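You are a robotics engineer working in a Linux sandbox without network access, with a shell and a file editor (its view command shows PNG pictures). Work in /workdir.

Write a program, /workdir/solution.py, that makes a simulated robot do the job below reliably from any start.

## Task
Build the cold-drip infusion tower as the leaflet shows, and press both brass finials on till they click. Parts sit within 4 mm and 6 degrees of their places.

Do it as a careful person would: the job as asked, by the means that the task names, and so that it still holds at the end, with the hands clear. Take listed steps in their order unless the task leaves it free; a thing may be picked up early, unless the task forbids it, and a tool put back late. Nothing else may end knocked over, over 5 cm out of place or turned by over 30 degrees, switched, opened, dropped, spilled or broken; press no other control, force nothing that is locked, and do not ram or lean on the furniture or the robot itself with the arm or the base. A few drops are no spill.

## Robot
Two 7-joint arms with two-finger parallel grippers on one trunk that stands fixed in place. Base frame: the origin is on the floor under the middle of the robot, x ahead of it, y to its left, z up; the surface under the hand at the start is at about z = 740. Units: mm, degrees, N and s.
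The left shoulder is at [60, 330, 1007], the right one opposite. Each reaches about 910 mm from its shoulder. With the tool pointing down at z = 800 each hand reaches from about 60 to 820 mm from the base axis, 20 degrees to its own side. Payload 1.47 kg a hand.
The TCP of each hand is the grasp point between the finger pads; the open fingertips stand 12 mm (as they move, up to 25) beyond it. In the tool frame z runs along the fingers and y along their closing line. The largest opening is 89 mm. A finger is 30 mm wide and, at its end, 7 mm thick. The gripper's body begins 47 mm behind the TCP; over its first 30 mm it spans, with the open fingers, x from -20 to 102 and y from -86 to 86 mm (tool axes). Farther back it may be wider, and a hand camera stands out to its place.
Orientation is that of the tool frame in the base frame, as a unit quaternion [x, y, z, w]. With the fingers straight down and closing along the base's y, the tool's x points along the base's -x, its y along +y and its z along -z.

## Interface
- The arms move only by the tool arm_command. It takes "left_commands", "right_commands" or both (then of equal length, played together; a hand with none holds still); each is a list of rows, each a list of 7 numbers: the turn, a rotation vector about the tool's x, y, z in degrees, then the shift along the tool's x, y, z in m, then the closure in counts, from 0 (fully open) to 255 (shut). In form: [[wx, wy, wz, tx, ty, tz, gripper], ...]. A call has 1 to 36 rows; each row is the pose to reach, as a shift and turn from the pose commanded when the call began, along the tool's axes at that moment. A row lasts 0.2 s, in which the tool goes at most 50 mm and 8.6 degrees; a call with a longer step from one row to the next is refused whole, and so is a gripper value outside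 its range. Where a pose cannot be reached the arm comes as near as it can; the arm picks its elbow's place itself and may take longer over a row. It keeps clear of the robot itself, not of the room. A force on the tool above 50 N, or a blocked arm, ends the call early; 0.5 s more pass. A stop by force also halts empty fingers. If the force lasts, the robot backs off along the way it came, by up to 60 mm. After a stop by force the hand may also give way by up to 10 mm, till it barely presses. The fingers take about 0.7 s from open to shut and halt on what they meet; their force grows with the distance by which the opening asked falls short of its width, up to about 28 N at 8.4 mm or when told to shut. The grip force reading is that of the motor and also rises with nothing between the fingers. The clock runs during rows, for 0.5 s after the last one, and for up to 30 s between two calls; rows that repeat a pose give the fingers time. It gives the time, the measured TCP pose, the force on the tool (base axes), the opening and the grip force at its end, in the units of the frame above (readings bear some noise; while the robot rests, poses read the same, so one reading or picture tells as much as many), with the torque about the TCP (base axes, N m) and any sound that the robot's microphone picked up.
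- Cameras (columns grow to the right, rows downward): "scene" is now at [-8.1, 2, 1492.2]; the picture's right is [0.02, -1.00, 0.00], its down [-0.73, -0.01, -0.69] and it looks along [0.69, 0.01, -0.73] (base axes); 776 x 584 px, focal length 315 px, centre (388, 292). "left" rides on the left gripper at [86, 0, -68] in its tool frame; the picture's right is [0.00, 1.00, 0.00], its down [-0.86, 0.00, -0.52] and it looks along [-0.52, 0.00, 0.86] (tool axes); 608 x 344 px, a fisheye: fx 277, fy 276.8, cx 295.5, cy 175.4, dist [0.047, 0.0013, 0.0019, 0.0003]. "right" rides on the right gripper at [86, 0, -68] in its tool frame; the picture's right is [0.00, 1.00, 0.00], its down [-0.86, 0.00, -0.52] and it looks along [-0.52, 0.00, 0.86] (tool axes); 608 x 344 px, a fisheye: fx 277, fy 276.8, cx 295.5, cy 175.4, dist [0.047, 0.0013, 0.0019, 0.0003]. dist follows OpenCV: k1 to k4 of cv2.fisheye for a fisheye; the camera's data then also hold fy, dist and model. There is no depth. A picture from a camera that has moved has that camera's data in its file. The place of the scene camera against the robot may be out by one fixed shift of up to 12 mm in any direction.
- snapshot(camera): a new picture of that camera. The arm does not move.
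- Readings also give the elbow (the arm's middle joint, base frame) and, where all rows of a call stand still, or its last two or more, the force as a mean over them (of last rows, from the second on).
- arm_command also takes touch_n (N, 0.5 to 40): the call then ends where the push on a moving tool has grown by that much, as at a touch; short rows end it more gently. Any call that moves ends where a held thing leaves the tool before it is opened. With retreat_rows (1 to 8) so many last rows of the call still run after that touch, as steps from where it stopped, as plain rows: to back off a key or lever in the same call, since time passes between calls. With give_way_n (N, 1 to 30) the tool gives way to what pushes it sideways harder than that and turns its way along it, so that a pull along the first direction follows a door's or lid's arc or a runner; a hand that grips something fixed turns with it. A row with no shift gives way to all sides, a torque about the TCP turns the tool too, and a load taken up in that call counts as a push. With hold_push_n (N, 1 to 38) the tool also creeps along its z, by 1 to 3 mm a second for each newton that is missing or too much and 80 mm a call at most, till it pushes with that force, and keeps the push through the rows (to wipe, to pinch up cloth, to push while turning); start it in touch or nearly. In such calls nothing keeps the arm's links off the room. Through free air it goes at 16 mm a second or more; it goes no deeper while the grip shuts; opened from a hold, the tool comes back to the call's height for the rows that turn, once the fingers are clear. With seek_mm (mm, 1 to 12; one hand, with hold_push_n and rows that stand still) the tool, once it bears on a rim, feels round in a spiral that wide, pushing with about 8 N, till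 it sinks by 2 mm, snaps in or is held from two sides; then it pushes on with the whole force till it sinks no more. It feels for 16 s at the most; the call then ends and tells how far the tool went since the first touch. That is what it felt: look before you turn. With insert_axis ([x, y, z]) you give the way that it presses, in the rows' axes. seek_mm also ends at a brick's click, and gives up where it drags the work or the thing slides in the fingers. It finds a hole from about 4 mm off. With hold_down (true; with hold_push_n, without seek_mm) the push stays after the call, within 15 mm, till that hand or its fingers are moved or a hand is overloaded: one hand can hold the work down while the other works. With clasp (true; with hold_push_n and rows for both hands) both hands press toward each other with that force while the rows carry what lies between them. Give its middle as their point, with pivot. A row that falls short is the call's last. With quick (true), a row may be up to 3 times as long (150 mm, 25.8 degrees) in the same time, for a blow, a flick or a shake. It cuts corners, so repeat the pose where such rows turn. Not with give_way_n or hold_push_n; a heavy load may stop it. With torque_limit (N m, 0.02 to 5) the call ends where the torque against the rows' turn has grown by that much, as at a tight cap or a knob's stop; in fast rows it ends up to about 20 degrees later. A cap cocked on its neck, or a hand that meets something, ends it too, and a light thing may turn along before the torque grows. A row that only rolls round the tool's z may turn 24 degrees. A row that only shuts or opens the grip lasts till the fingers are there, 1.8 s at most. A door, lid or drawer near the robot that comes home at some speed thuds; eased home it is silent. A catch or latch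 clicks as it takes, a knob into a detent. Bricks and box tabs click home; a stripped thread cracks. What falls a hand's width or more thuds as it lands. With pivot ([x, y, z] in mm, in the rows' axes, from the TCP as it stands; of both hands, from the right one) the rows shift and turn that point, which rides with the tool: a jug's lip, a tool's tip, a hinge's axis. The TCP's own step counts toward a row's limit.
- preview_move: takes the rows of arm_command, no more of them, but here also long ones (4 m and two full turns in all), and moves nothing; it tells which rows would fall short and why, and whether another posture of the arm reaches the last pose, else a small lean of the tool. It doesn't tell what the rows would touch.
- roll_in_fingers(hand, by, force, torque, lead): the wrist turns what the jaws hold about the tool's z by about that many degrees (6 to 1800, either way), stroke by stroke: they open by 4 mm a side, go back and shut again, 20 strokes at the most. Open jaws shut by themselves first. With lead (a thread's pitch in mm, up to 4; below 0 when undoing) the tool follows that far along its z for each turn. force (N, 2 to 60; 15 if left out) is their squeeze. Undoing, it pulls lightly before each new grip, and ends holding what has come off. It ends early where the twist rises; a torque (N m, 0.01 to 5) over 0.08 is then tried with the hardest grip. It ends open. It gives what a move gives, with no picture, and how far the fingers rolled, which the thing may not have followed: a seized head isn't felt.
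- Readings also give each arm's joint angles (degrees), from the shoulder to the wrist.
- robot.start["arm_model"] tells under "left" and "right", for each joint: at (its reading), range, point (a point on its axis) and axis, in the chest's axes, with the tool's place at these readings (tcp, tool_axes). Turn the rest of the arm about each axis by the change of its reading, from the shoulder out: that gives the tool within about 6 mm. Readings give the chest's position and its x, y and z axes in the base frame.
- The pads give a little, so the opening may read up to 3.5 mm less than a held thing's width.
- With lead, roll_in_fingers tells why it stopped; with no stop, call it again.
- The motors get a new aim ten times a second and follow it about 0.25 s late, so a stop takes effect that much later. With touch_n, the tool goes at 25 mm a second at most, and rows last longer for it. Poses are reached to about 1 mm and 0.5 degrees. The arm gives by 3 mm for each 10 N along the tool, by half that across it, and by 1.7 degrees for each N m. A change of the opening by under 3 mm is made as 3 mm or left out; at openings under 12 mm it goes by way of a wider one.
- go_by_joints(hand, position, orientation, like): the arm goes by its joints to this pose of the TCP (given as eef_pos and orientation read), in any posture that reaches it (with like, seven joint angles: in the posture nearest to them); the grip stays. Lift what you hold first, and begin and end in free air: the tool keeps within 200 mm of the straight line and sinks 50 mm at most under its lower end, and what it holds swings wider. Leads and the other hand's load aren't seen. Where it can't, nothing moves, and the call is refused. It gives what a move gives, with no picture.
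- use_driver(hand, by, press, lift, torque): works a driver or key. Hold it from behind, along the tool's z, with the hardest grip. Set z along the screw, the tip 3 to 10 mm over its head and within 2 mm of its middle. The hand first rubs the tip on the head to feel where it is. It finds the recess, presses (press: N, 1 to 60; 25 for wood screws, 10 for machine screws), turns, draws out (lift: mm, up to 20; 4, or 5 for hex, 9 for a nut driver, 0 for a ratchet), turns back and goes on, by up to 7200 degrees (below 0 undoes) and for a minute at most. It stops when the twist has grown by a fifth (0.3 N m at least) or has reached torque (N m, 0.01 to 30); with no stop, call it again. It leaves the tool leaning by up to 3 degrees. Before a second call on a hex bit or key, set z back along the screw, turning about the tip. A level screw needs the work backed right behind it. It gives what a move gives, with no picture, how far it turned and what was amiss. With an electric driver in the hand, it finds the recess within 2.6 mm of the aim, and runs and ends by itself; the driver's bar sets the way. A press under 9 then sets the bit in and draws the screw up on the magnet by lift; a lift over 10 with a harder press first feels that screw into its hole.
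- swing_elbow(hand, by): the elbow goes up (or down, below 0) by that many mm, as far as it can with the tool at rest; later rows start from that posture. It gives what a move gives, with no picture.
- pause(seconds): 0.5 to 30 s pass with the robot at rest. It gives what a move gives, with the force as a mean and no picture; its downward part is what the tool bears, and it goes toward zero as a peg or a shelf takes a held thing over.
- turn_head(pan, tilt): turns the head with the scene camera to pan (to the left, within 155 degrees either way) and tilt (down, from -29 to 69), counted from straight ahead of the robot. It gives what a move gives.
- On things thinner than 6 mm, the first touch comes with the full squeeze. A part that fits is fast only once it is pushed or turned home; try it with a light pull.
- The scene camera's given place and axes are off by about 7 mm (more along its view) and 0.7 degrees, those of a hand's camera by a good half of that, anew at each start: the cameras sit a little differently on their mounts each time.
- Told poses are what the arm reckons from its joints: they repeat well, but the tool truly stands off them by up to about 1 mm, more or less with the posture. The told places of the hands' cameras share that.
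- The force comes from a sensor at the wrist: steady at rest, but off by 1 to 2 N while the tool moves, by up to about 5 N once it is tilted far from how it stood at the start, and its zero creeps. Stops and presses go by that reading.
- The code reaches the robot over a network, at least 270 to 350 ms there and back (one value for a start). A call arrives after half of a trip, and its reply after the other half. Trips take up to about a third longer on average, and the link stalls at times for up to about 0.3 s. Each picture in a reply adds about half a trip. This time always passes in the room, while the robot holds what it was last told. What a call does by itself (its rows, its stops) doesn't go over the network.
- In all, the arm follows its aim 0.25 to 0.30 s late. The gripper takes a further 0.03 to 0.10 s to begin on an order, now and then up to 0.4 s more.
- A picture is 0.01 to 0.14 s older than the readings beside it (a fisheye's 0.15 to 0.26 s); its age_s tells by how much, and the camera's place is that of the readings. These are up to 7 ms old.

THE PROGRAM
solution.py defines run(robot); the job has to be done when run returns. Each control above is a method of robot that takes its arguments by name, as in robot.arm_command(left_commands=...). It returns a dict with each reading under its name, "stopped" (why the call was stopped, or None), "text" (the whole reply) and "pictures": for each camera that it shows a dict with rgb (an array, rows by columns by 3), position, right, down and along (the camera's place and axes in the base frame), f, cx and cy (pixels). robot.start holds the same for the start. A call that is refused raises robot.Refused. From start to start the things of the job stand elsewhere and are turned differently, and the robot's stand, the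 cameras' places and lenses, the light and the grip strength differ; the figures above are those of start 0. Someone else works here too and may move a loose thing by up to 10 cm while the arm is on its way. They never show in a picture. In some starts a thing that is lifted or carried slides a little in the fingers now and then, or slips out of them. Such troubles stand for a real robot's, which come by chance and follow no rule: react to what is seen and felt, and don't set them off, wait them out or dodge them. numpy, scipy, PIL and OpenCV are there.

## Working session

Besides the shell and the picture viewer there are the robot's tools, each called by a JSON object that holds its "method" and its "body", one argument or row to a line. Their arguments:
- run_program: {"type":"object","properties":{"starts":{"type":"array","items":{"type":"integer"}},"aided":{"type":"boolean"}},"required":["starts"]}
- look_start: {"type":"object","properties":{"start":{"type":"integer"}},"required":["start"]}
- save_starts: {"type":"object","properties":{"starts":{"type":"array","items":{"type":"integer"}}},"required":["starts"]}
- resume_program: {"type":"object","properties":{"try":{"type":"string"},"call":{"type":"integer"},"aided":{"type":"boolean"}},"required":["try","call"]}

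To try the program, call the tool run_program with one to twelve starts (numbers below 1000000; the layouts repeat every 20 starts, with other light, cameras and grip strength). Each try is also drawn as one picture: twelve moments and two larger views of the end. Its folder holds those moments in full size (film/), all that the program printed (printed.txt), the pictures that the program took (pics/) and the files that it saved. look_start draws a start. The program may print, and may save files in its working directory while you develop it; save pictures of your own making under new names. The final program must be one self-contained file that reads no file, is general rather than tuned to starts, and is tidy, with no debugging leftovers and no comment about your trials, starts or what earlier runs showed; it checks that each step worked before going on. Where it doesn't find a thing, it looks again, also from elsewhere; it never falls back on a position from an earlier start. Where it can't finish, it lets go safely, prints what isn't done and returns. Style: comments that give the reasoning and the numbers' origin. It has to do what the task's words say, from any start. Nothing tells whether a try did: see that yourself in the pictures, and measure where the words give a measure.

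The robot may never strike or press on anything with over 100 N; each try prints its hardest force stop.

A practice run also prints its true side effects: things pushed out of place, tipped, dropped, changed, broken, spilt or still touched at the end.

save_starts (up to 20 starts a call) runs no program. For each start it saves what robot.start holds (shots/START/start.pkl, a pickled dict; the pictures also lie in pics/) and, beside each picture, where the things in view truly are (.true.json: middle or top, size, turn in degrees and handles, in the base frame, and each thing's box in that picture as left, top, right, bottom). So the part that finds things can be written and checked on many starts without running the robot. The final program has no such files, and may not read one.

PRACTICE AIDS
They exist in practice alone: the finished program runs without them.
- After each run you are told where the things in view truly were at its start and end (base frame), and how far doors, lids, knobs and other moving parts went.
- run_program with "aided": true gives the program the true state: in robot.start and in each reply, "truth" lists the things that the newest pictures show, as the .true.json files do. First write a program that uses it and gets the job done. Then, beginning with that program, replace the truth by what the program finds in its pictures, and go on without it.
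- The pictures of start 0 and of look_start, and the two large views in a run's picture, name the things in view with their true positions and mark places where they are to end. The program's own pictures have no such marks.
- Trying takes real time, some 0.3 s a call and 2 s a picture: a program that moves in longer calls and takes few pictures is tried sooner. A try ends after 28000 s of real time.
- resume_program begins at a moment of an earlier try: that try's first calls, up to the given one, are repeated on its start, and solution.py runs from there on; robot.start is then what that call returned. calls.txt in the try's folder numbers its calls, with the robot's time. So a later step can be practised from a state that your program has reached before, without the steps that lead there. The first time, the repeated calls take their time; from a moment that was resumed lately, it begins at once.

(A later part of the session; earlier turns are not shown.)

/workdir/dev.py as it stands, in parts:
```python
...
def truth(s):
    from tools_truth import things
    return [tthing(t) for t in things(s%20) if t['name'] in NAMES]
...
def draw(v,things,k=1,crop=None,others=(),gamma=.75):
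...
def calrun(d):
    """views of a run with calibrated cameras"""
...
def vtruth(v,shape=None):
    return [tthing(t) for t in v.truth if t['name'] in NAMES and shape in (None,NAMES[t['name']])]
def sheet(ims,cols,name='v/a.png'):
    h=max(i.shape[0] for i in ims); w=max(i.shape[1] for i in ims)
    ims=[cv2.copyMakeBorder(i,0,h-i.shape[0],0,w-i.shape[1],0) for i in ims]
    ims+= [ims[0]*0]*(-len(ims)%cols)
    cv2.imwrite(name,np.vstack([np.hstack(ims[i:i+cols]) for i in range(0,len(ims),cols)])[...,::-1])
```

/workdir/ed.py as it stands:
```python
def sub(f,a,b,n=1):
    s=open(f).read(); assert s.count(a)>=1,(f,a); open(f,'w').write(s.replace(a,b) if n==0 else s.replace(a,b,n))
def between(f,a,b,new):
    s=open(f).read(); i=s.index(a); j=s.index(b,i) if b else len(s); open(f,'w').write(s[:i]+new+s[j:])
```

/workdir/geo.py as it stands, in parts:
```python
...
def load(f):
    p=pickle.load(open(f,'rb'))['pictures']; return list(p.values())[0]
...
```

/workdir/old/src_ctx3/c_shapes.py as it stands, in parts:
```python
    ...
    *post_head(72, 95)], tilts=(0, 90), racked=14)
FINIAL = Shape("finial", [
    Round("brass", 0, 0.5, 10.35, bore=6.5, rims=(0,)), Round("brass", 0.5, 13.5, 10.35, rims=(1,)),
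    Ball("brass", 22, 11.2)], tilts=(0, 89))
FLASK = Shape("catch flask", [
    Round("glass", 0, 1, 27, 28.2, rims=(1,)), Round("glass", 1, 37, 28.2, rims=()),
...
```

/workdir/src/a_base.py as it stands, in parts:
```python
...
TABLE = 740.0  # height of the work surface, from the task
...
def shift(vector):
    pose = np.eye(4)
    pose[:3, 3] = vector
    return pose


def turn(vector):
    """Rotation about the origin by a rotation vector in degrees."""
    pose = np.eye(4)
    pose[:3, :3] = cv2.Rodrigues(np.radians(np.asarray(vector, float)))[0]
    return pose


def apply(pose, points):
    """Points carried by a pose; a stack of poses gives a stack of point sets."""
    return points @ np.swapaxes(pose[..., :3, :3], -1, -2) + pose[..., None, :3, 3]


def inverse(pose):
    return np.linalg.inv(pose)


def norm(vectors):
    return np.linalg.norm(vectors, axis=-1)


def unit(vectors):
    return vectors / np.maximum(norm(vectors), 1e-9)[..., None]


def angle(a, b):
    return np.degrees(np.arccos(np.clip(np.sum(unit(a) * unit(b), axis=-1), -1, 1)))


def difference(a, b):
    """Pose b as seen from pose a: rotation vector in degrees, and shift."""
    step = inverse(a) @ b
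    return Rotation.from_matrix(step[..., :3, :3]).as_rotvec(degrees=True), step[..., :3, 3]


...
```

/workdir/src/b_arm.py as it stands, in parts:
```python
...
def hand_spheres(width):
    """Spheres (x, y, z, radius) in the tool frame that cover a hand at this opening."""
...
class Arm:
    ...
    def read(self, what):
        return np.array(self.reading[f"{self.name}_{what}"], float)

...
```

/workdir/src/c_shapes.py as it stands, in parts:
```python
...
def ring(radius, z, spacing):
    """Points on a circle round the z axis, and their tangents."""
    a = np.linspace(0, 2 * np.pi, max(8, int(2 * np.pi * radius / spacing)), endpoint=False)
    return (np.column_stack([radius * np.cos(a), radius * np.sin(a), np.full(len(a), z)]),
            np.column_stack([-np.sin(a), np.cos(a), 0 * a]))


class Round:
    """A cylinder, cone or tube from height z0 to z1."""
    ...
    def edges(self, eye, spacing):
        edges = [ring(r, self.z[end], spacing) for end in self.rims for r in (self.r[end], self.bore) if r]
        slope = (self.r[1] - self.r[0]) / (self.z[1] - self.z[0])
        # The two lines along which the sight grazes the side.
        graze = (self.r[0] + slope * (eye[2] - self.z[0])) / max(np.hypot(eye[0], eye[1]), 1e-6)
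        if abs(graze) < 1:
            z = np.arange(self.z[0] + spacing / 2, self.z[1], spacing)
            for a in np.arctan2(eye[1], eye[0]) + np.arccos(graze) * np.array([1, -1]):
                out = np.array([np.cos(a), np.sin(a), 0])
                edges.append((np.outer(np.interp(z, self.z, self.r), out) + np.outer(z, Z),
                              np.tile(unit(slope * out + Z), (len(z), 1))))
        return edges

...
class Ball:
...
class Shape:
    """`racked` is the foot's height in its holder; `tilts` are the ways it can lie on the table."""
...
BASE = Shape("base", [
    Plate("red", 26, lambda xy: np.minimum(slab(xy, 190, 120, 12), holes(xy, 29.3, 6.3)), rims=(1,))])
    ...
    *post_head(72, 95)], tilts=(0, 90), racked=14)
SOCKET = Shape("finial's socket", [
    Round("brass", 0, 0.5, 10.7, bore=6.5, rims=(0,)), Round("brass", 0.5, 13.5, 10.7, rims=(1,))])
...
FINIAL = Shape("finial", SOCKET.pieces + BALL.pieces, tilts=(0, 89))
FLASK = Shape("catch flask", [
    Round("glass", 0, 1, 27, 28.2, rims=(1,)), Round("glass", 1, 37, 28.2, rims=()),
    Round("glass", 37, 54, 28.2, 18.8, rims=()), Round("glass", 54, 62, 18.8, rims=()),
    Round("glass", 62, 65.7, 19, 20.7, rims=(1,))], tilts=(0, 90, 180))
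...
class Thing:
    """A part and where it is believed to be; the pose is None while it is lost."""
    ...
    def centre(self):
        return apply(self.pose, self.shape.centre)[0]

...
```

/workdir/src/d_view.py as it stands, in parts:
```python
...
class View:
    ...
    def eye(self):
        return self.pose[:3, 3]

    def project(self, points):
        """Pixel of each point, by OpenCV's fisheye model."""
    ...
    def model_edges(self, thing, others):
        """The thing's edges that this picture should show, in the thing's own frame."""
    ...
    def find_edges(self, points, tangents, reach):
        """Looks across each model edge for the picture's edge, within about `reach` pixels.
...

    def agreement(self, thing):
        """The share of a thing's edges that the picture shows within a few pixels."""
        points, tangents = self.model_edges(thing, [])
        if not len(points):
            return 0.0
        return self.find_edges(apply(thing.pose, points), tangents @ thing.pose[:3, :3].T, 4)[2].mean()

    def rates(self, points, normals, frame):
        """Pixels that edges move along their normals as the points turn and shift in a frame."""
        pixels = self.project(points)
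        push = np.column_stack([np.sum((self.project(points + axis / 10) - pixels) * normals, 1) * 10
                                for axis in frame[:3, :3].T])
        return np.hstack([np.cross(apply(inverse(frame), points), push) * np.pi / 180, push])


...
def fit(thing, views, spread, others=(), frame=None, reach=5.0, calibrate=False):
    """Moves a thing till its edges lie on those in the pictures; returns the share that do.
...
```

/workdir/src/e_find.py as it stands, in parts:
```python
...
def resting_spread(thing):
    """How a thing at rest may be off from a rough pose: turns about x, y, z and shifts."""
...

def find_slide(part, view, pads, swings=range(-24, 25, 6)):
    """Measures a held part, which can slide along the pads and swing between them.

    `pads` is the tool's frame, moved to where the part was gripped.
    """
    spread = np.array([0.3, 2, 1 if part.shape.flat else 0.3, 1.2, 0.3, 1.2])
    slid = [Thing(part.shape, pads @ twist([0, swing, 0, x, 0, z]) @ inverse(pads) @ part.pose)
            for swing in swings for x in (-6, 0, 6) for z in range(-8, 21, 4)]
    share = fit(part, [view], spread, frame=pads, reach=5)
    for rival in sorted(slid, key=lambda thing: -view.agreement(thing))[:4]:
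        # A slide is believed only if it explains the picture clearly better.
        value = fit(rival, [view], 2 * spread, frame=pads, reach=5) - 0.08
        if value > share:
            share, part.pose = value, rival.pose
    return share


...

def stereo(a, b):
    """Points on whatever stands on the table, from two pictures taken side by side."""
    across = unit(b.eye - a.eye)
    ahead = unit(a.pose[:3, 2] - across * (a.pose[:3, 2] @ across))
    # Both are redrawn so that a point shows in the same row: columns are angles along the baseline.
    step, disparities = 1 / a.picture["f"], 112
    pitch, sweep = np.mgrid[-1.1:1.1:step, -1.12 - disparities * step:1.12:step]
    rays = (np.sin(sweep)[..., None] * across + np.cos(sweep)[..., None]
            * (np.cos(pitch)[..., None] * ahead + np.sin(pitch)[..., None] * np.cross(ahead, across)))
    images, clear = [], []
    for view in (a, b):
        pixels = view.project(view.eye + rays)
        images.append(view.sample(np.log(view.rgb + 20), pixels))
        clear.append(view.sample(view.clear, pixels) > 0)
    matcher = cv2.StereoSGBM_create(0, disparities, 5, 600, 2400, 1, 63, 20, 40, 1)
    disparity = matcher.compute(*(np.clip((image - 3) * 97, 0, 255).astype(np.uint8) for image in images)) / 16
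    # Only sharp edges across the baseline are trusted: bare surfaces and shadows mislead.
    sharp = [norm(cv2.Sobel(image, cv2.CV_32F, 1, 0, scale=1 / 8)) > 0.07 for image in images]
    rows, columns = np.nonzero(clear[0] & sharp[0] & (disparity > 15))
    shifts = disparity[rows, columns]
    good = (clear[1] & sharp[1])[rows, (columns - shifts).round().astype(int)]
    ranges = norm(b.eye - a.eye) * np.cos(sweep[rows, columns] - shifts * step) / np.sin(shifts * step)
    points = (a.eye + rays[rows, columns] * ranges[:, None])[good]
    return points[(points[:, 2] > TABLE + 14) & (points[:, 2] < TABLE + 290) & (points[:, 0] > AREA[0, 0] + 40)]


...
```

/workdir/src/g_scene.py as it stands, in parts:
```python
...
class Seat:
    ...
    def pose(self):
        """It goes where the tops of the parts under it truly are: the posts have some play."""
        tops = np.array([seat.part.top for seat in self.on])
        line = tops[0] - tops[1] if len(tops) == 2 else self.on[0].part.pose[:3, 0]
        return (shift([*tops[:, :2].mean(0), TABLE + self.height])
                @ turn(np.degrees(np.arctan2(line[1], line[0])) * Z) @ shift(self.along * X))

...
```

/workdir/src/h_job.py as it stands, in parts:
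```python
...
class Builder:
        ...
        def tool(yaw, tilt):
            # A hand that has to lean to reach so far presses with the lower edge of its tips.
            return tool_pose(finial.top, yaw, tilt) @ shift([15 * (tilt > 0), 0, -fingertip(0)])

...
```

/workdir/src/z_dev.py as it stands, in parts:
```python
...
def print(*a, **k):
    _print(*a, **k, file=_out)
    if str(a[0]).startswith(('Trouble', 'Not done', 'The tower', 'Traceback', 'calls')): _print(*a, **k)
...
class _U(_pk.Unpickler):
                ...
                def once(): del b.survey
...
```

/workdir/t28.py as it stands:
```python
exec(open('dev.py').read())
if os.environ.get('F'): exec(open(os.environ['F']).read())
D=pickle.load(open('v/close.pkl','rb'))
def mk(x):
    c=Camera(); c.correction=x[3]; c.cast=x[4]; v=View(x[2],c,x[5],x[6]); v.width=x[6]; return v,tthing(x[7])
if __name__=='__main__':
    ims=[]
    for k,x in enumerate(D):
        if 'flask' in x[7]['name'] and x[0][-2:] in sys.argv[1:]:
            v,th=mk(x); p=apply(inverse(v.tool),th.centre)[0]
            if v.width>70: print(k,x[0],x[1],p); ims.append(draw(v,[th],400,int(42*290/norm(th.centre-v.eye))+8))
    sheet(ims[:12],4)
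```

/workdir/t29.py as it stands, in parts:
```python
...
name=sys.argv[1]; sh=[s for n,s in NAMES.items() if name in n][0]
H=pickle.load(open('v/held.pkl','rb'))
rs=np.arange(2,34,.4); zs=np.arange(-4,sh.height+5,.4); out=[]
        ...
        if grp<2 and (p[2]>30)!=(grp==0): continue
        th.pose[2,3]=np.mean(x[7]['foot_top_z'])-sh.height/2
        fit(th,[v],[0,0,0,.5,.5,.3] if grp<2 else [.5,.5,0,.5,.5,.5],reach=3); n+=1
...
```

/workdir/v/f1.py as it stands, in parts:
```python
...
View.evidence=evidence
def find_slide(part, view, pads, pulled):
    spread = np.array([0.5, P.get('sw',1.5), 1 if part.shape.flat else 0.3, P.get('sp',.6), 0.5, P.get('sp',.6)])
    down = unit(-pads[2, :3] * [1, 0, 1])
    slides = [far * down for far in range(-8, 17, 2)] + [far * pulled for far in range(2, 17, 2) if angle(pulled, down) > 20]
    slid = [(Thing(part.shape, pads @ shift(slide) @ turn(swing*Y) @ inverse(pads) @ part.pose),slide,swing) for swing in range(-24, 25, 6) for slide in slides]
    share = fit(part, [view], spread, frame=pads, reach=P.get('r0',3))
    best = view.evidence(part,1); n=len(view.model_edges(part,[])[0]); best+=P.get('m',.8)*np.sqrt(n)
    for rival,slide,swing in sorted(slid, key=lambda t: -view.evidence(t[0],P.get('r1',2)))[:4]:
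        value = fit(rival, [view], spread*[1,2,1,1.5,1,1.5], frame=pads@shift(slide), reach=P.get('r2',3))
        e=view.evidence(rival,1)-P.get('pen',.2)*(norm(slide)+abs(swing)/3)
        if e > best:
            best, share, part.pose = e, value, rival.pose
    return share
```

View /workdir/v/a.png

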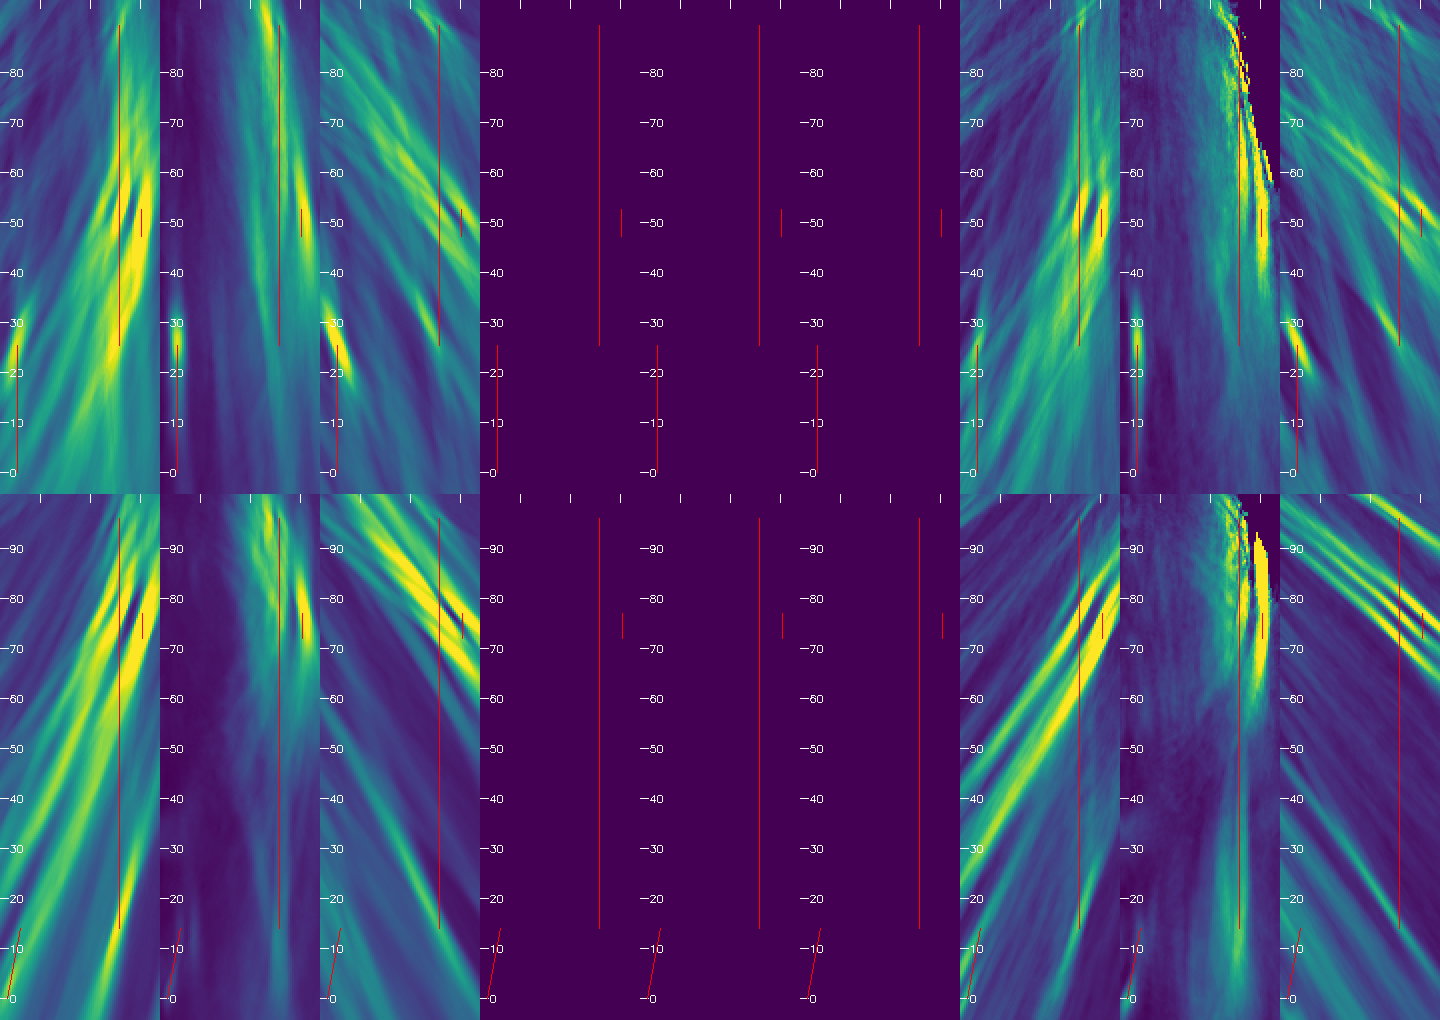

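```bash
cd /workdir && export OMP_NUM_THREADS=1 OPENBLAS_NUM_THREADS=1; cat > t30.py <<'E'
__name__='x'; exec(open('t28.py').read())
H=pickle.load(open('v/held.pkl','rb'))
def test(sh,tag):
    rng=np.random.default_rng(0); E={'look':[],'near':[],'set':[],'held':[],'none':[]}
    for x in D+H:
        if 'flask' not in x[7]['name'] or x[7]['tilt']>1: continue
        v,th=mk(x); th.pose[2,3]=np.mean(x[7]['foot_top_z'])-sh.height/2 if th.centre[2]>776 else TABLE; p=apply(inverse(v.tool),th.centre)[0]
        kind='held' if v.width<58 else 'set' if v.width<70 else 'look' if p[2]>30 else 'near'
        for r in range(3):
            t=Thing(sh,shift(rng.normal(size=3)*[1,1,0]*(3 if kind=='look' else 1.2))@th.pose)
            sp={'look':resting_spread(t),'near':np.minimum(resting_spread(t),[2,2,2,1.5,1.5,1.5]),'set':[2,2,2,1.5,1.5,1.5],'held':[1,1,1,.6,.6,.6]}[kind]
            s=fit(t,[v],sp,reach=6 if kind in('look','near') else 4)
            e=(t.centre-th.centre)@v.tool[:3,:3]; E[kind].append([*e,t.lean,s])
        if kind!='held':
            for d in (np.array([15,0,0]),np.array([0,25,0]),np.array([-60,70,0])):
                t=Thing(sh,shift(d)@th.pose); E['none'].append([0,0,0,0,fit(t,[v],[2,2,2,1.5,1.5,1.5],reach=4)])
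    print(tag)
    for k,e in E.items():
        e=np.array(e); print(f'  {k} n{len(e)} mean',e.mean(0),'sd',e[:,:3].std(0),'>3: %.2f'%(norm(e[:,:3])>3).mean(),'share p5,p95',np.percentile(e[:,4],[5,95]))
test(FLASK,'old')
_e=Round.edges
def edges(self,eye,spacing):
    out=_e(self,eye,spacing)
    if self.material=='glass':
        slope=(self.r[1]-self.r[0])/(self.z[1]-self.z[0])
        for i,end in enumerate(self.rims):
            p,t=out[i]; keep=(np.sum((unit(p*[1,1,0])-slope*Z)*(eye-p),1)>0)|((eye[2]-self.z[end])*(2*end-1)>0); out[i]=p[keep],t[keep]
    return out
Round.edges=edges
def fl(r,z): return Shape("catch flask", [
    Round("glass", 0, 1, 27, 28.2, rims=()), Round("glass", 1, 37, 28.2, rims=(0,)), *([Round("glass", z, z+1, r, rims=(0,))] if r else []),
    Round("glass", 37, 54, 28.2, 18.8, rims=()), Round("glass", 54, 62, 18.8, rims=()),
    Round("glass", 62, 65.7, 19, 20.7, rims=(1,))], tilts=(0, 90, 180))
for r,z in eval(sys.argv[1]): test(fl(r,z),(r,z))
E
python3 t30.py "[(0,0),(25.7,5),(25.7,3.5),(26.5,6)]"
```

```text
old
  look n84 mean [-1.6   0.28  0.07  0.62  0.4 ] sd [1.76 0.87 0.24] >3: 0.29 share p5,p95 [0.29 0.5 ]
  near n72 mean [-2.69  0.28  0.05  0.86  0.35] sd [1.62 0.82 0.2 ] >3: 0.42 share p5,p95 [0.27 0.42]
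  set n66 mean [-1.16  0.42  0.82  0.8   0.49] sd [0.79 1.03 0.87] >3: 0.11 share p5,p95 [0.38 0.56]
  held n66 mean [-0.33  0.72 -1.01  1.26  0.52] sd [1.03 1.05 0.88] >3: 0.03 share p5,p95 [0.36 0.65]
  none n222 mean [0.   0.   0.   0.   0.08] sd [0. 0. 0.] >3: 0.00 share p5,p95 [0.01 0.2 ]
(0, 0)
  look n84 mean [-1.87  0.3   0.08  0.72  0.47] sd [1.93 0.89 0.27] >3: 0.33 share p5,p95 [0.36 0.6 ]
  near n72 mean [-2.86  0.27  0.05  0.87  0.46] sd [1.61 0.82 0.18] >3: 0.46 share p5,p95 [0.37 0.56]
  set n66 mean [-1.12  0.41 -0.19  1.47  0.53] sd [1.13 1.01 1.33] >3: 0.17 share p5,p95 [0.4  0.66]
  held n66 mean [-0.53  0.72 -0.79  1.29  0.68] sd [0.93 1.04 0.9 ] >3: 0.03 share p5,p95 [0.39 0.86]
  none n222 mean [0.   0.   0.   0.   0.09] sd [0. 0. 0.] >3: 0.00 share p5,p95 [0.   0.18]
(25.7, 5)
  look n84 mean [-1.42  0.27  0.01  0.57  0.5 ] sd [1.45 0.87 0.05] >3: 0.21 share p5,p95 [0.37 0.61]
  near n72 mean [-1.33  0.36  0.01  0.58  0.49] sd [1.2  0.85 0.09] >3: 0.12 share p5,p95 [0.34 0.56]
  set n66 mean [-0.77  0.42 -0.46  1.21  0.53] sd [0.93 1.06 1.12] >3: 0.11 share p5,p95 [0.42 0.65]
  held n66 mean [-0.3   0.65 -0.8   1.22  0.62] sd [0.91 1.07 0.85] >3: 0.02 share p5,p95 [0.29 0.79]
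  none n222 mean [0.   0.   0.   0.   0.07] sd [0. 0. 0.] >3: 0.00 share p5,p95 [0.   0.17]
(25.7, 3.5)
  look n84 mean [-1.55  0.27  0.02  0.57  0.48] sd [1.44 0.88 0.06] >3: 0.23 share p5,p95 [0.38 0.57]
  near n72 mean [-1.86  0.32  0.01  0.8   0.49] sd [1.22 0.85 0.07] >3: 0.17 share p5,p95 [0.39 0.57]
  set n66 mean [-0.87  0.41 -0.37  1.22  0.52] sd [0.92 1.06 1.14] >3: 0.12 share p5,p95 [0.4  0.67]
  held n66 mean [-0.4   0.62 -0.77  1.3   0.55] sd [0.96 1.01 0.88] >3: 0.02 share p5,p95 [0.3 0.7]
  none n222 mean [0.   0.   0.   0.   0.07] sd [0. 0. 0.] >3: 0.00 share p5,p95 [0.   0.16]
(26.5, 6)
  look n84 mean [-1.64  0.3   0.02  0.6   0.49] sd [1.5  0.89 0.06] >3: 0.26 share p5,p95 [0.39 0.58]
  near n72 mean [-1.51  0.33  0.02  0.67  0.48] sd [1.2  0.88 0.1 ] >3: 0.12 share p5,p95 [0.38 0.56]
  set n66 mean [-0.9   0.44 -0.46  1.32  0.53] sd [0.93 1.06 1.19] >3: 0.14 share p5,p95 [0.4  0.68]
  held n66 mean [-0.48  0.73 -0.7   1.31  0.59] sd [0.91 1.01 0.85] >3: 0.02 share p5,p95 [0.3  0.75]
  none n222 mean [0.   0.   0.   0.   0.07] sd [0. 0. 0.] >3: 0.00 share p5,p95 [0.   0.17]
```

```bash
cd /workdir && export OMP_NUM_THREADS=1 OPENBLAS_NUM_THREADS=1; python3 t30.py "[(25.7,6.5),(25,5),(25,6.5)]" > v/o1.txt & cat > t31.py <<'E'
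__name__='x'; exec(open('t28.py').read())
for name in ('lid','chamber','reservoir'):
    E={'look':[],'set':[]}
    for x in D:
        if name not in x[7]['name'] or x[7]['tilt']>1: continue
        v,th=mk(x); sh=th.shape; th.pose[2,3]=np.mean(x[7]['foot_top_z'])-sh.height/2; t=Thing(sh,th.pose); s=fit(t,[v],[.3,.3,0,3,3,0],reach=5)
        E['look' if th.centre[2]<850 else 'set'].append([*((t.centre-th.centre)@v.tool[:3,:3]),s])
    for k,e in E.items(): print(name,k,len(e),np.mean(e,0),np.std(e,0))
E
python3 t31.py; wait; tail -18 v/o1.txt
```

```text
lid look 22 [0.03 0.04 0.01 0.61] [1.07 0.72 0.28 0.09]
lid set 11 [0.38 0.02 0.   0.64] [1.   0.74 0.26 0.09]
chamber look 40 [-0.43  0.59 -0.04  0.57] [0.97 0.79 0.1  0.05]
chamber set 20 [-0.29  0.68 -0.04  0.58] [0.96 0.78 0.1  0.05]
reservoir look 20 [ 0.24  0.81 -0.05  0.51] [0.85 1.01 0.23 0.07]
reservoir set 11 [0.37 0.48 0.02 0.56] [1.   1.1  0.3  0.07]
(25.7, 6.5)
  look n84 mean [-1.15  0.27  0.01  0.53  0.52] sd [1.35 0.87 0.07] >3: 0.10 share p5,p95 [0.38 0.64]
  near n72 mean [-1.15  0.39  0.02  0.56  0.46] sd [1.23 0.85 0.11] >3: 0.10 share p5,p95 [0.35 0.55]
  set n66 mean [-0.56  0.4  -0.49  1.14  0.53] sd [0.95 1.08 1.14] >3: 0.09 share p5,p95 [0.44 0.63]
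  held n66 mean [-0.23  0.68 -0.8   1.14  0.61] sd [0.85 1.15 0.83] >3: 0.02 share p5,p95 [0.3  0.76]
  none n222 mean [0.   0.   0.   0.   0.07] sd [0. 0. 0.] >3: 0.00 share p5,p95 [0.   0.17]
(25, 5)
  look n84 mean [-1.01  0.27  0.01  0.48  0.51] sd [1.33 0.87 0.06] >3: 0.10 share p5,p95 [0.35 0.63]
  near n72 mean [-1.04  0.43  0.02  0.49  0.47] sd [1.25 0.85 0.11] >3: 0.07 share p5,p95 [0.35 0.56]
  set n66 mean [-0.51  0.39 -0.41  1.12  0.51] sd [0.95 1.07 1.18] >3: 0.06 share p5,p95 [0.41 0.61]
  held n66 mean [-0.18  0.64 -0.79  1.08  0.6 ] sd [0.91 1.16 0.83] >3: 0.02 share p5,p95 [0.25 0.75]
  none n222 mean [0.   0.   0.   0.   0.07] sd [0. 0. 0.] >3: 0.00 share p5,p95 [0.   0.19]
(25, 6.5)
  look n84 mean [-0.86  0.28  0.02  0.47  0.5 ] sd [1.33 0.88 0.08] >3: 0.07 share p5,p95 [0.37 0.62]
  near n72 mean [-0.89  0.4   0.02  0.5   0.43] sd [1.29 0.86 0.11] >3: 0.06 share p5,p95 [0.33 0.5 ]
  set n66 mean [-0.27  0.33 -0.39  1.17  0.5 ] sd [0.97 1.08 1.21] >3: 0.08 share p5,p95 [0.41 0.6 ]
  held n66 mean [-0.26  0.66 -0.73  1.09  0.52] sd [0.89 1.13 0.86] >3: 0.02 share p5,p95 [0.26 0.65]
  none n222 mean [0.   0.   0.   0.   0.07] sd [0. 0. 0.] >3: 0.00 share p5,p95 [0.   0.19]
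```

```bash
cd /workdir && export OMP_NUM_THREADS=1 OPENBLAS_NUM_THREADS=1; python3 - <<'E'
from ed import *
f='src/c_shapes.py'
sub(f,"""        edges = [ring(r, self.z[end], spacing) for end in self.rims for r in (self.r[end], self.bore) if r]
        slope = (self.r[1] - self.r[0]) / (self.z[1] - self.z[0])
""","""        edges, slope = [], (self.r[1] - self.r[0]) / (self.z[1] - self.z[0])
        for end, radius in [(end, r) for end in self.rims for r in (self.r[end], self.bore) if r]:
            points, tangents = ring(radius, self.z[end], spacing)
            # Of a rim that is seen through glass, only the near side shows.
            shown = np.sum((unit(points * [1, 1, 0]) - slope * Z) * (eye - points), axis=1) > 0
            shown |= self.material != "glass" or (eye[2] > self.z[end]) == end
            edges.append((points[shown], tangents[shown]))
""")
sub(f,"""    Round("glass", 0, 1, 27, 28.2, rims=(1,)), Round("glass", 1, 37, 28.2, rims=()),
""","""    Round("glass", 0, 1, 27, 28.2, rims=()), Round("glass", 1, 37, 28.2, rims=(0,)),
    Round("glass", 5.7, 6.7, 25.2, rims=(0,)),  # its inner floor, the brightest edge in a shadow
""")
f='src/d_view.py'
between(f,'    def agreement(self, thing):','    def rates(','''    def evidence(self, thing, reach):
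        """How many of a thing's edge points the picture shows, beyond the 0.3 that chance can give."""
        points, tangents = self.model_edges(thing, [])
        if not len(points):
            return 0.0
        points = apply(thing.pose, points)
        weights = self.find_edges(points, tangents @ thing.pose[:3, :3].T, reach)[2]
        # Edges that fall together count once.
        pixels = self.project(points)
        return np.sum((weights - 0.3) / cKDTree(pixels).query_ball_point(pixels, 2.2, return_length=True))

''')
f='src/e_find.py'
between(f,'def find_slide(','def stereo(','''def find_slide(part, view, pads, pulled):
    """Measures a held part, which can slide along the pads and swing between them.

    `pads` is the tool's frame, moved to where the part was gripped. One picture tells little
    along its sight, so only the ways that a part can go are tried: down, pushed up by what
    it meets, or along `pulled`, which in the tool's frame was down when it was lifted.
    """
    spread = np.array([0.5, 1.5, 1 if part.shape.flat else 0.3, 0.6, 0.5, 0.6])
    down = unit(-pads[2, :3] * [1, 0, 1])
    slides = [far * down for far in range(-8, 17, 2)]
    slides += [far * pulled for far in range(2, 17, 2) if angle(pulled, down) > 20]
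    rivals = [(Thing(part.shape, pads @ shift(slide) @ turn(swing * Y) @ inverse(pads) @ part.pose), slide, swing)
              for swing in range(-24, 25, 6) for slide in slides]
    share = fit(part, [view], spread, frame=pads, reach=3)
    # Mostly it has not moved, so a rival has to win by more than the count's own scatter.
    best = view.evidence(part, 1) + 0.8 * np.sqrt(len(view.model_edges(part, [])[0]))
    for rival, slide, swing in sorted(rivals, key=lambda rival: -view.evidence(rival[0], 2))[:4]:
        value = fit(rival, [view], spread * [1, 2, 1, 1.5, 1, 1.5], frame=pads @ shift(slide), reach=3)
        evidence = view.evidence(rival, 1) - 0.2 * (norm(slide) + abs(swing) / 3)
        if evidence > best:
            best, share, part.pose = evidence, value, rival.pose
    return share


''')
f='src/c_shapes.py'
between(f,'SOCKET = Shape(','FLASK = ','''FINIAL = Shape("finial", [
    Round("brass", 0, 0.5, 10.7, bore=6.5, rims=(0,)), Round("brass", 0.5, 13.5, 10.7, rims=(1,)),
    Ball("brass", 21.8, 11.45)], tilts=(0, 89))
''')
E
V=1 python3 t24.py flask reservoir | grep -v slid0; cat > t32.py <<'E'
__name__='x'; exec(open('t28.py').read())
V,c=calrun('runs/022_start50')
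for v in V:
    if 83<v.n<92:
        base=vtruth(v,BASE)[0]; t=Thing(FLASK,shift(17*Z)@base.pose); P=t.pose; s=fit(t,[v],[2,2,2,1.5,1.5,1.5],[base],reach=4); print(v.n,s,np.concatenate(difference(P,t.pose)),v.evidence(t,1))
E
python3 t32.py; cat runs/02[02]_*/dev.txt | awk '/^PICK/{n=$2" "$3} /^   set/{print n,$2}' | sed 's/ left//; s/ right//' | sort | awk '{k=$1" "(NF>2?$2:""); a[k]=a[k]" "$NF} END{for(k in a) print k":"a[k]}' | cut -c1-150;  cat runs/02[02]_*/dev.txt | grep "^   on\|^   finial" | awk '{k=($1=="on"?$2:$1); for(i=2;i<=NF;i++) if($i ~ /^[0-9.]+$/){print k,$i;break}}' | sort | awk '{a[$1]=a[$1]" "$2} END{for(k in a) print k":"a[k]}' | cut -c1-150
```

```text
flask 26
  still  across med 1.5 p90 2.5 >3:0.08 >5:0.00 | along med 1.0 >4:0.08 | tilt med 0.7 >6:0.04
  slid   across med 1.6 p90 4.7 >3:0.15 >5:0.08 | along med 1.8 >4:0.04 | tilt med 1.0 >6:0.12
    93:41/l t1 5,1,9 s0.38 | 129:44/l t0 1,5,5 s0.41 | 161:46/l t0 6,1,13 s0.48 | 162:46/l t1 5,0,13 s0.50 | 177:47/t t0 3,6,9 s0.44 | 203:50/t t66 5,4,3 s0.58 | 203:50/l t66 4,1,5 s0.59
reservoir 15
  still  across med 2.0 p90 2.4 >3:0.00 >5:0.00 | along med 1.2 >4:0.00 | tilt med 0.7 >6:0.00
  slid   across med 1.8 p90 4.7 >3:0.13 >5:0.13 | along med 1.3 >4:0.07 | tilt med 0.8 >6:0.00
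    140:44/l t21 7,4,6 s0.38 | 308:55/l t74 6,0,4 s0.41
86 0.16369816576914667 [ 1.   -0.05  0.03 -2.87  1.65 -0.75] -23.151975779938066
91 0.30078944853178663 [ 2.51  1.37  0.04 -0.91  3.37  5.21] -10.276906515438522
ring shelf: 0.67 0.68 0.68 0.69 0.69 0.7 0.7 0.7 0.71 0.71 0.71 0.71 0.71 0.71 0.71 0.72 0.72 0.73 0.73 0.73 0.73 0.73 0.74 0.74 0.74 0.75 0.76 0.77 0
infusion chamber: 0.54 0.54 0.59 0.59 0.6 0.6 0.62 0.63 0.64 0.64 0.64 0.65 0.65 0.65 0.66 0.69
short post: 0.56 0.57 0.61 0.61 0.62 0.62 0.63 0.63 0.63 0.64 0.65 0.65 0.66 0.66 0.66 0.67 0.67 0.69 0.69 0.69 0.7 0.7 0.71 0.71 0.72 0.72 0.72 0.74 
catch flask: 0.34 0.35 0.4 0.42 0.42 0.42 0.48 0.48 0.48 0.51 0.54 0.55 0.56 0.56 0.56 0.57 0.57 0.57 0.59
drip reservoir: 0.41 0.46 0.5 0.58 0.59 0.59 0.61 0.63 0.64 0.64 0.66
steel filter: 0.43 0.48 0.49 0.54 0.54 0.57 0.57 0.57 0.59 0.59 0.6 0.63 0.65 0.65 0.68 0.75
finial : 0.55 0.59 0.63 0.65 0.65 0.67 0.67 0.69 0.7 0.71 0.73 0.74 0.74 0.75 0.76 0.77 0.78 0.78 0.78 0.79 0.79 0.81 0.82 0.82 0.82 0.85 0.85 0.89
wooden lid: 0.59 0.59 0.62 0.64 0.66 0.67 0.69 0.69 0.7 0.7 0.86
long post: 0.67 0.69 0.7 0.72 0.74 0.74 0.75 0.76 0.77 0.77 0.78 0.79 0.79 0.8 0.8 0.8 0.8 0.8 0.8 0.8 0.81 0.81 0.81 0.82 0.82 0.83 0.83 0.83 0.84 0.
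finial: 0.0 0.44 0.5 0.51 0.55 0.55 0.59 0.6 0.6 0.61 0.62 0.63 0.64 0.65 0.65 0.68 0.68 0.69 0.7 0.7 0.71 0.72 0.74 0.76 0.77 0.79 0.8 0.81 0.84
base: 0.43 0.5 0.5 0.57 0.64 0.65 0.66 0.67 0.67 0.67 0.67 0.68 0.68 0.69 0.69 0.69 0.7 0.71 0.71 0.71 0.72 0.72 0.73 0.73 0.73 0.74 0.75 0.76 0.76 0.
ring: 0.29 0.31 0.34 0.42 0.44 0.47 0.48 0.48 0.48 0.49 0.5 0.52 0.52 0.53 0.53 0.53 0.54 0.54 0.55 0.55 0.55 0.55 0.55 0.56 0.57 0.57 0.57 0.58 0.58 
drip: 0.42 0.56 0.58 0.59 0.6 0.62 0.64 0.65 0.65 0.66 0.68 0.69
short: 0.56 0.57 0.57 0.59 0.59 0.59 0.59 0.6 0.6 0.6 0.61 0.62 0.63 0.64 0.64 0.64 0.64 0.65 0.66 0.66 0.66 0.66 0.67 0.69 0.7 0.7 0.73 0.75 0.79 0.8
long: 0.58 0.59 0.63 0.64 0.65 0.67 0.67 0.67 0.69 0.7 0.72 0.72 0.75 0.75 0.75 0.75 0.76 0.77 0.77 0.78 0.8 0.81 0.82 0.83 0.84 0.84 0.84 0.84 0.85 0
infusion: 0.64 0.67 0.68 0.69 0.72 0.73 0.74 0.74 0.74 0.74 0.75 0.76 0.76 0.79 0.8 0.8
```

```bash
cd /workdir && python3 - <<'E'
import pickle,numpy as np,glob
st,calls=pickle.load(open('runs/022_start57/log.pkl','rb'))
for i in range(46,52):
    n,kw,o=calls[i]
    if n=='snapshot': print(i+1,n,[(t['name'],t['centre']) for t in o['truth'] if np.linalg.norm(np.array(t['centre'])-last['left_eef_pos'])<130]); continue
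    last=o; print(i+1,n,o['stopped'],o['left_eef_pos'],o['left_force'],o['left_torque'],o['left_width'],(np.round(kw.get('left_commands',[[0]])[-1],4)))
# all touches while going in to a grasp
for d in sorted(glob.glob('runs/02[02]_*')):
    for l in open(d+'/dev.txt'):
        if l.startswith('   near') and l.strip().endswith('True'): print(d,l.strip())
E
sed -n 78,100p runs/022_start57/dev.txt | cut -c1-160 | grep -v survey;  sed -n 196,203p runs/022_start57/dev.txt | cut -c1-160
```

```text
47 go_by_joints None [436.6, 84.1, 829.2] [0.5, -0.2, 0.1] [0.03, 0.07, 0.01] 42.5 [0]
48 snapshot [('steel filter', [458.0, 32.0, 783.0]), ('brass finial', [445.0, 95.0, 751.0])]
49 arm_command stopped in row 13 (left hand): the force on the tool changed by as much as was asked; the commanded pose now lies on the row's line, as far along as the tool got [442.1, 88.1, 778.4] [0.6, -0.1, 0.3] [0.01, 0.08, 0.01] 42.5 [-8.480e-02  1.985e-01  1.778e-01  1.800e-03 -6.000e-04  6.120e-02
  1.320e+02]
50 snapshot [('ring shelf', [445.0, 207.0, 746.0]), ('steel filter', [458.0, 32.0, 783.0]), ('brass finial', [445.0, 95.0, 751.0])]
51 arm_command None [435.2, 83.3, 828.4] [0.2, -0.4, 0.3] [0.05, 0.04, 0.01] 42.5 [-1.114e-01 -8.164e-01  9.400e-03 -6.000e-04  1.700e-03 -5.120e-02
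  1.320e+02]
52 go_by_joints None [309.6, 329.9, 1139.8] [0.4, -0.6, -0.6] [0.1, 0.02, 0.02] 42.5 [0]
runs/022_start57 near 0.73 moved [-0.2  0.1  0.3] err[-0.1 -1.1  0. ] lean 88.8/89 True
Trouble: the ring shelf can't be brought to its place as it is held.
PLACE 41.0 0 [ 45.  46.  10.  78.  -9.  57. -64.] call 126
   held 0.7 [-0.3 -0.   0.   0.9  0.6 -0.2] before err[ 0.2 -1.4  0.4] lean 0.1/0 dyaw 0.3 after err[ 0.3 -0.3  0.6] lean 0.4/0 dyaw 0.3
   over (0, 0) [ 0.2 -0.2 -0.1] 
   down 0.2 True [-0.5  0.2  0.3] 75.1 []
   put [ 0.8 -0.7  0. ] err[ 0.6 -0.4  0. ] lean 0.0/0 dyaw 0.2
  base [np.float64(0.6172914936216517), np.float64(0.5584071845318249)] err[-0.1 -1.  -0. ] lean 0.0/0 dyaw -0.0
   base 0.68 err[-0.1 -1.4 -0. ] lean 0.0/0 dyaw -0.1
   tower catch flask 0.32 err[-1.4 -1.1  2.8] lean 0.6/0
   tower long post 0.67 err[-0.3 -0.9  1.3] lean 0.1/0
   tower long post 0.68 err[-0.7 -0.7  1.3] lean 0.3/0
PICK ring shelf right 90.0 [-30   0] [48. 47. 10. 73. -8. 60. -2.] call 166
   look 0.73 moved [ 0.2 -0.1  0. ] False err[ 0.3 -0.4  0. ] lean 0.0/0 dyaw 0.3
   push 12.3 [ 0.   0.2 -0.4] []
   push 15.6 [ 0.  -0.3 -1.2] ['heard: snap']
SPOT inf inf [[   0.     0.     1. ]
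 [ 724.2 -111.   986. ]]
Trouble: no grasp brings the finial to its place.
  base [np.float64(0.46561838833886016), np.float64(0.41822890998210616)] err[-0.  -1.1 -0. ] lean 0.0/0 dyaw -0.0
   base 0.6 err[-0.1 -1.2 -0. ] lean 0.0/0 dyaw -0.1
   tower catch flask 0.37 err[-0.7 -0.1  2.7] lean 1.5/0
```

```bash
cd /workdir && cat > t33.py <<'E'
exec(open('dev.py').read())
V,c=calrun('runs/022_start57'); v=[v for v in V if v.n==50][0]
S=hand_spheres(42.5)
for t in truth(57):
    if norm(t.centre-v.tool[:3,3])<260:
        p=apply(inverse(v.tool),t.skin); g=norm(p[:,None]-S[:,:3])-S[:,3]; i,j=np.unravel_index(g.argmin(),g.shape); print(t.shape.name,t.centre,round(g.min(),1),p[i],S[j])
print(v.tool)
sheet([draw([v for v in V if v.n==48][0],[],1.3),draw(v,[],1.3)],2)
E
python3 t33.py
```

```text
finial [445.  95. 751.] 8.6 [ 1.48 13.12 24.34] [ 4.   24.75 20.12  4.  ]
drip reservoir [517.   -68.   784.75] 86.4 [  56.68 -130.5   -21.87] [  0.   -47.25 -40.38  16.  ]
ring shelf [445. 207. 746.] 13.9 [-25.86  28.32  30.22] [-11.5   24.75  20.12   4.  ]
ring shelf [607. 168. 746.] 79.2 [-84.24 -60.51  38.82] [-11.5  -24.75  20.12   4.  ]
steel filter [458.  32. 783.] 5.9 [ 21.87 -46.7  -41.73] [  0.   -47.25 -40.38  16.  ]
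[[ -0.61  -0.79   0.09 442.1 ]
 [ -0.78   0.62   0.11  88.1 ]
 [ -0.14  -0.    -0.99 778.4 ]
 [  0.     0.     0.     1.  ]]
```

View /workdir/v/a.png

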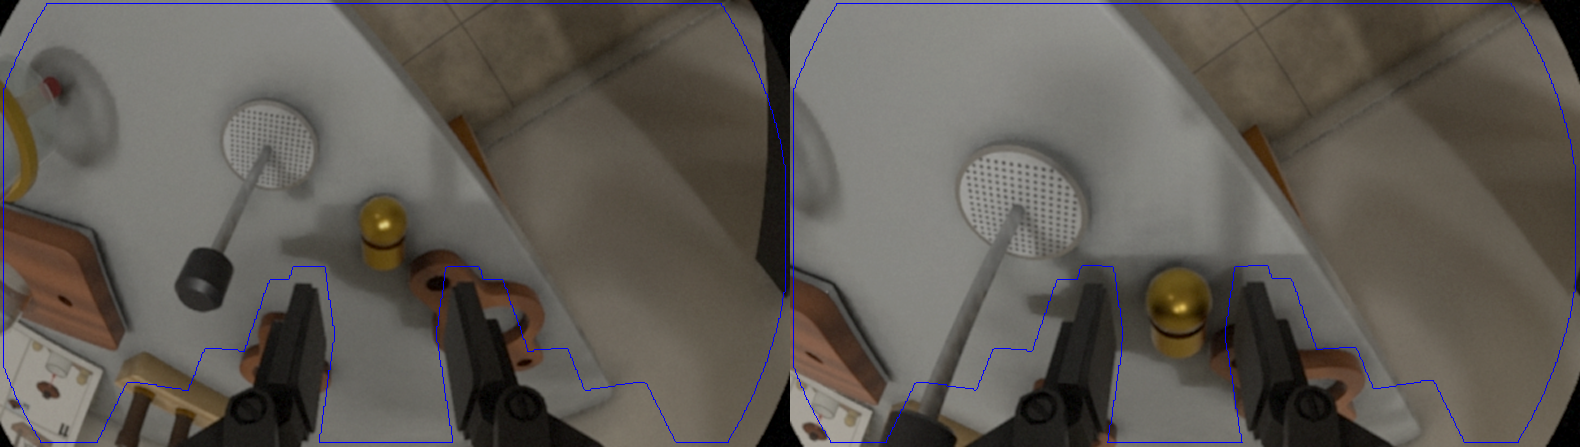

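```bash
cd /workdir && ls runs/022_start57/ck* | tr '\n' ' '; cat > ck.py <<'E'
exec(open('dev.py').read())
class R:
    Refused=Exception
def loadck(d,n):
    st,calls=pickle.load(open(d+'/log.pkl','rb')); r=R(); r.start=st
    class U(pickle.Unpickler):
        def persistent_load(s,k): return r if k=='robot' else globals()[k]
    b,sure=U(open(f'{d}/ck_{n:04d}.pkl','rb')).load()
    last=[o for nm,kw,o in calls[:n] if nm!='snapshot' and not isinstance(o,str)][-1]
    for a in b.arms: a.reading=last
    return b
E
cat > t34.py <<'E'
exec(open('ck.py').read())
b=loadck('runs/022_start57',int(sys.argv[1])); sc=b.scene
for p in sc.loose: print(p.shape.name,p.centre,p.lean)
p=[p for p in sc.loose if p.shape is FINIAL][0]
c=sc.clutter; print(c[norm(c-p.centre)<70])
E
python3 t34.py $(ls runs/022_start57/ck* | sed 's/.*ck_0//; s/.pkl//' | awk '$1>279' | head -1)
```

```text
runs/022_start57/ck_0000.pkl runs/022_start57/ck_0044.pkl runs/022_start57/ck_0051.pkl runs/022_start57/ck_0100.pkl runs/022_start57/ck_0117.pkl runs/022_start57/ck_0126.pkl runs/022_start57/ck_0183.pkl runs/022_start57/ck_0198.pkl runs/022_start57/ck_0213.pkl runs/022_start57/ck_0229.pkl runs/022_start57/ck_0245.pkl runs/022_start57/ck_0262.pkl runs/022_start57/ck_0279.pkl runs/022_start57/ck_0292.pkl runs/022_start57/ck_0381.pkl runs/022_start57/ck_0430.pkl wooden lid [ 557.45 -430.69  753.65] 0.1315287608853721
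finial [445.56  94.45 751.19] 88.56302337210884
drip reservoir [516.   -67.87 784.75] 0.36674207213689086
[[417.   130.81 747.23]
 [417.   130.81 755.23]
 [417.   130.81 763.23]
 [417.   130.81 771.23]
 [417.   130.81 779.23]
 [417.   130.81 787.23]
 [417.24 129.58 789.18]
 [415.44 132.42 744.48]
 [415.44 132.42 752.48]
 [415.44 132.42 760.48]
 [415.44 132.42 768.48]
 [415.44 132.42 776.48]
 [415.44 132.42 784.48]
 [415.88 141.92 745.33]
 [415.88 141.92 753.33]
 [415.88 141.92 761.33]
 [415.88 141.92 769.33]
 [415.88 141.92 777.33]
 [415.15 143.59 784.56]
 [419.98 147.05 788.74]
 [418.39 148.95 745.78]
 [418.39 148.95 753.78]
 [418.39 148.95 761.78]
 [418.39 148.95 769.78]
 [418.39 148.95 777.78]
 [419.83 148.36 786.98]
 [422.72 115.06 740.34]
 [422.72 115.06 748.34]
 [422.72 115.06 756.34]
 [422.72 115.06 764.34]
 [422.72 115.06 772.34]
 [422.72 115.06 780.34]
 [422.72 115.06 788.34]
 [422.72 115.06 796.34]
 [420.24 121.41 744.85]
 [420.24 121.41 752.85]
 [420.24 121.41 760.85]
 [420.24 121.41 768.85]
 [420.24 121.41 776.85]
 [420.24 121.41 784.85]
 [420.24 121.41 792.85]
 [420.55 124.33 744.6 ]
 [420.55 124.33 752.6 ]
 [420.55 124.33 760.6 ]
 [420.55 124.33 768.6 ]
 [420.55 124.33 776.6 ]
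 [420.55 124.33 784.6 ]
 [420.55 124.33 792.6 ]
 [420.28 157.05 743.96]
 [420.28 157.05 751.96]
 [420.28 157.05 759.96]
 [420.28 157.05 767.96]
 [439.41  86.42 745.43]
 [439.41  86.42 753.43]
 [439.41  86.42 761.43]
 [439.41  86.42 769.43]
 [439.41  86.42 777.43]
 [441.2   94.17 745.99]
 [441.2   94.17 753.99]
 [441.2   94.17 761.99]
 [441.2   94.17 769.99]
 [441.2   94.17 777.99]
 [441.14 131.16 742.15]
 [441.14 131.16 750.15]
 [441.14 131.16 758.15]
 [441.14 131.16 766.15]
 [439.5  132.7  745.41]
 [439.5  132.7  753.41]
 [439.5  132.7  761.41]
 [439.5  132.7  769.41]
 [444.41 136.3  742.85]
 [444.41 136.3  750.85]
 [444.41 136.3  758.85]
 [444.41 136.3  766.85]
 [445.45 141.13 744.89]
 [445.45 141.13 752.89]
 [445.45 141.13 760.89]
 [445.45 141.13 768.89]
 [445.75 140.4  774.36]]
```

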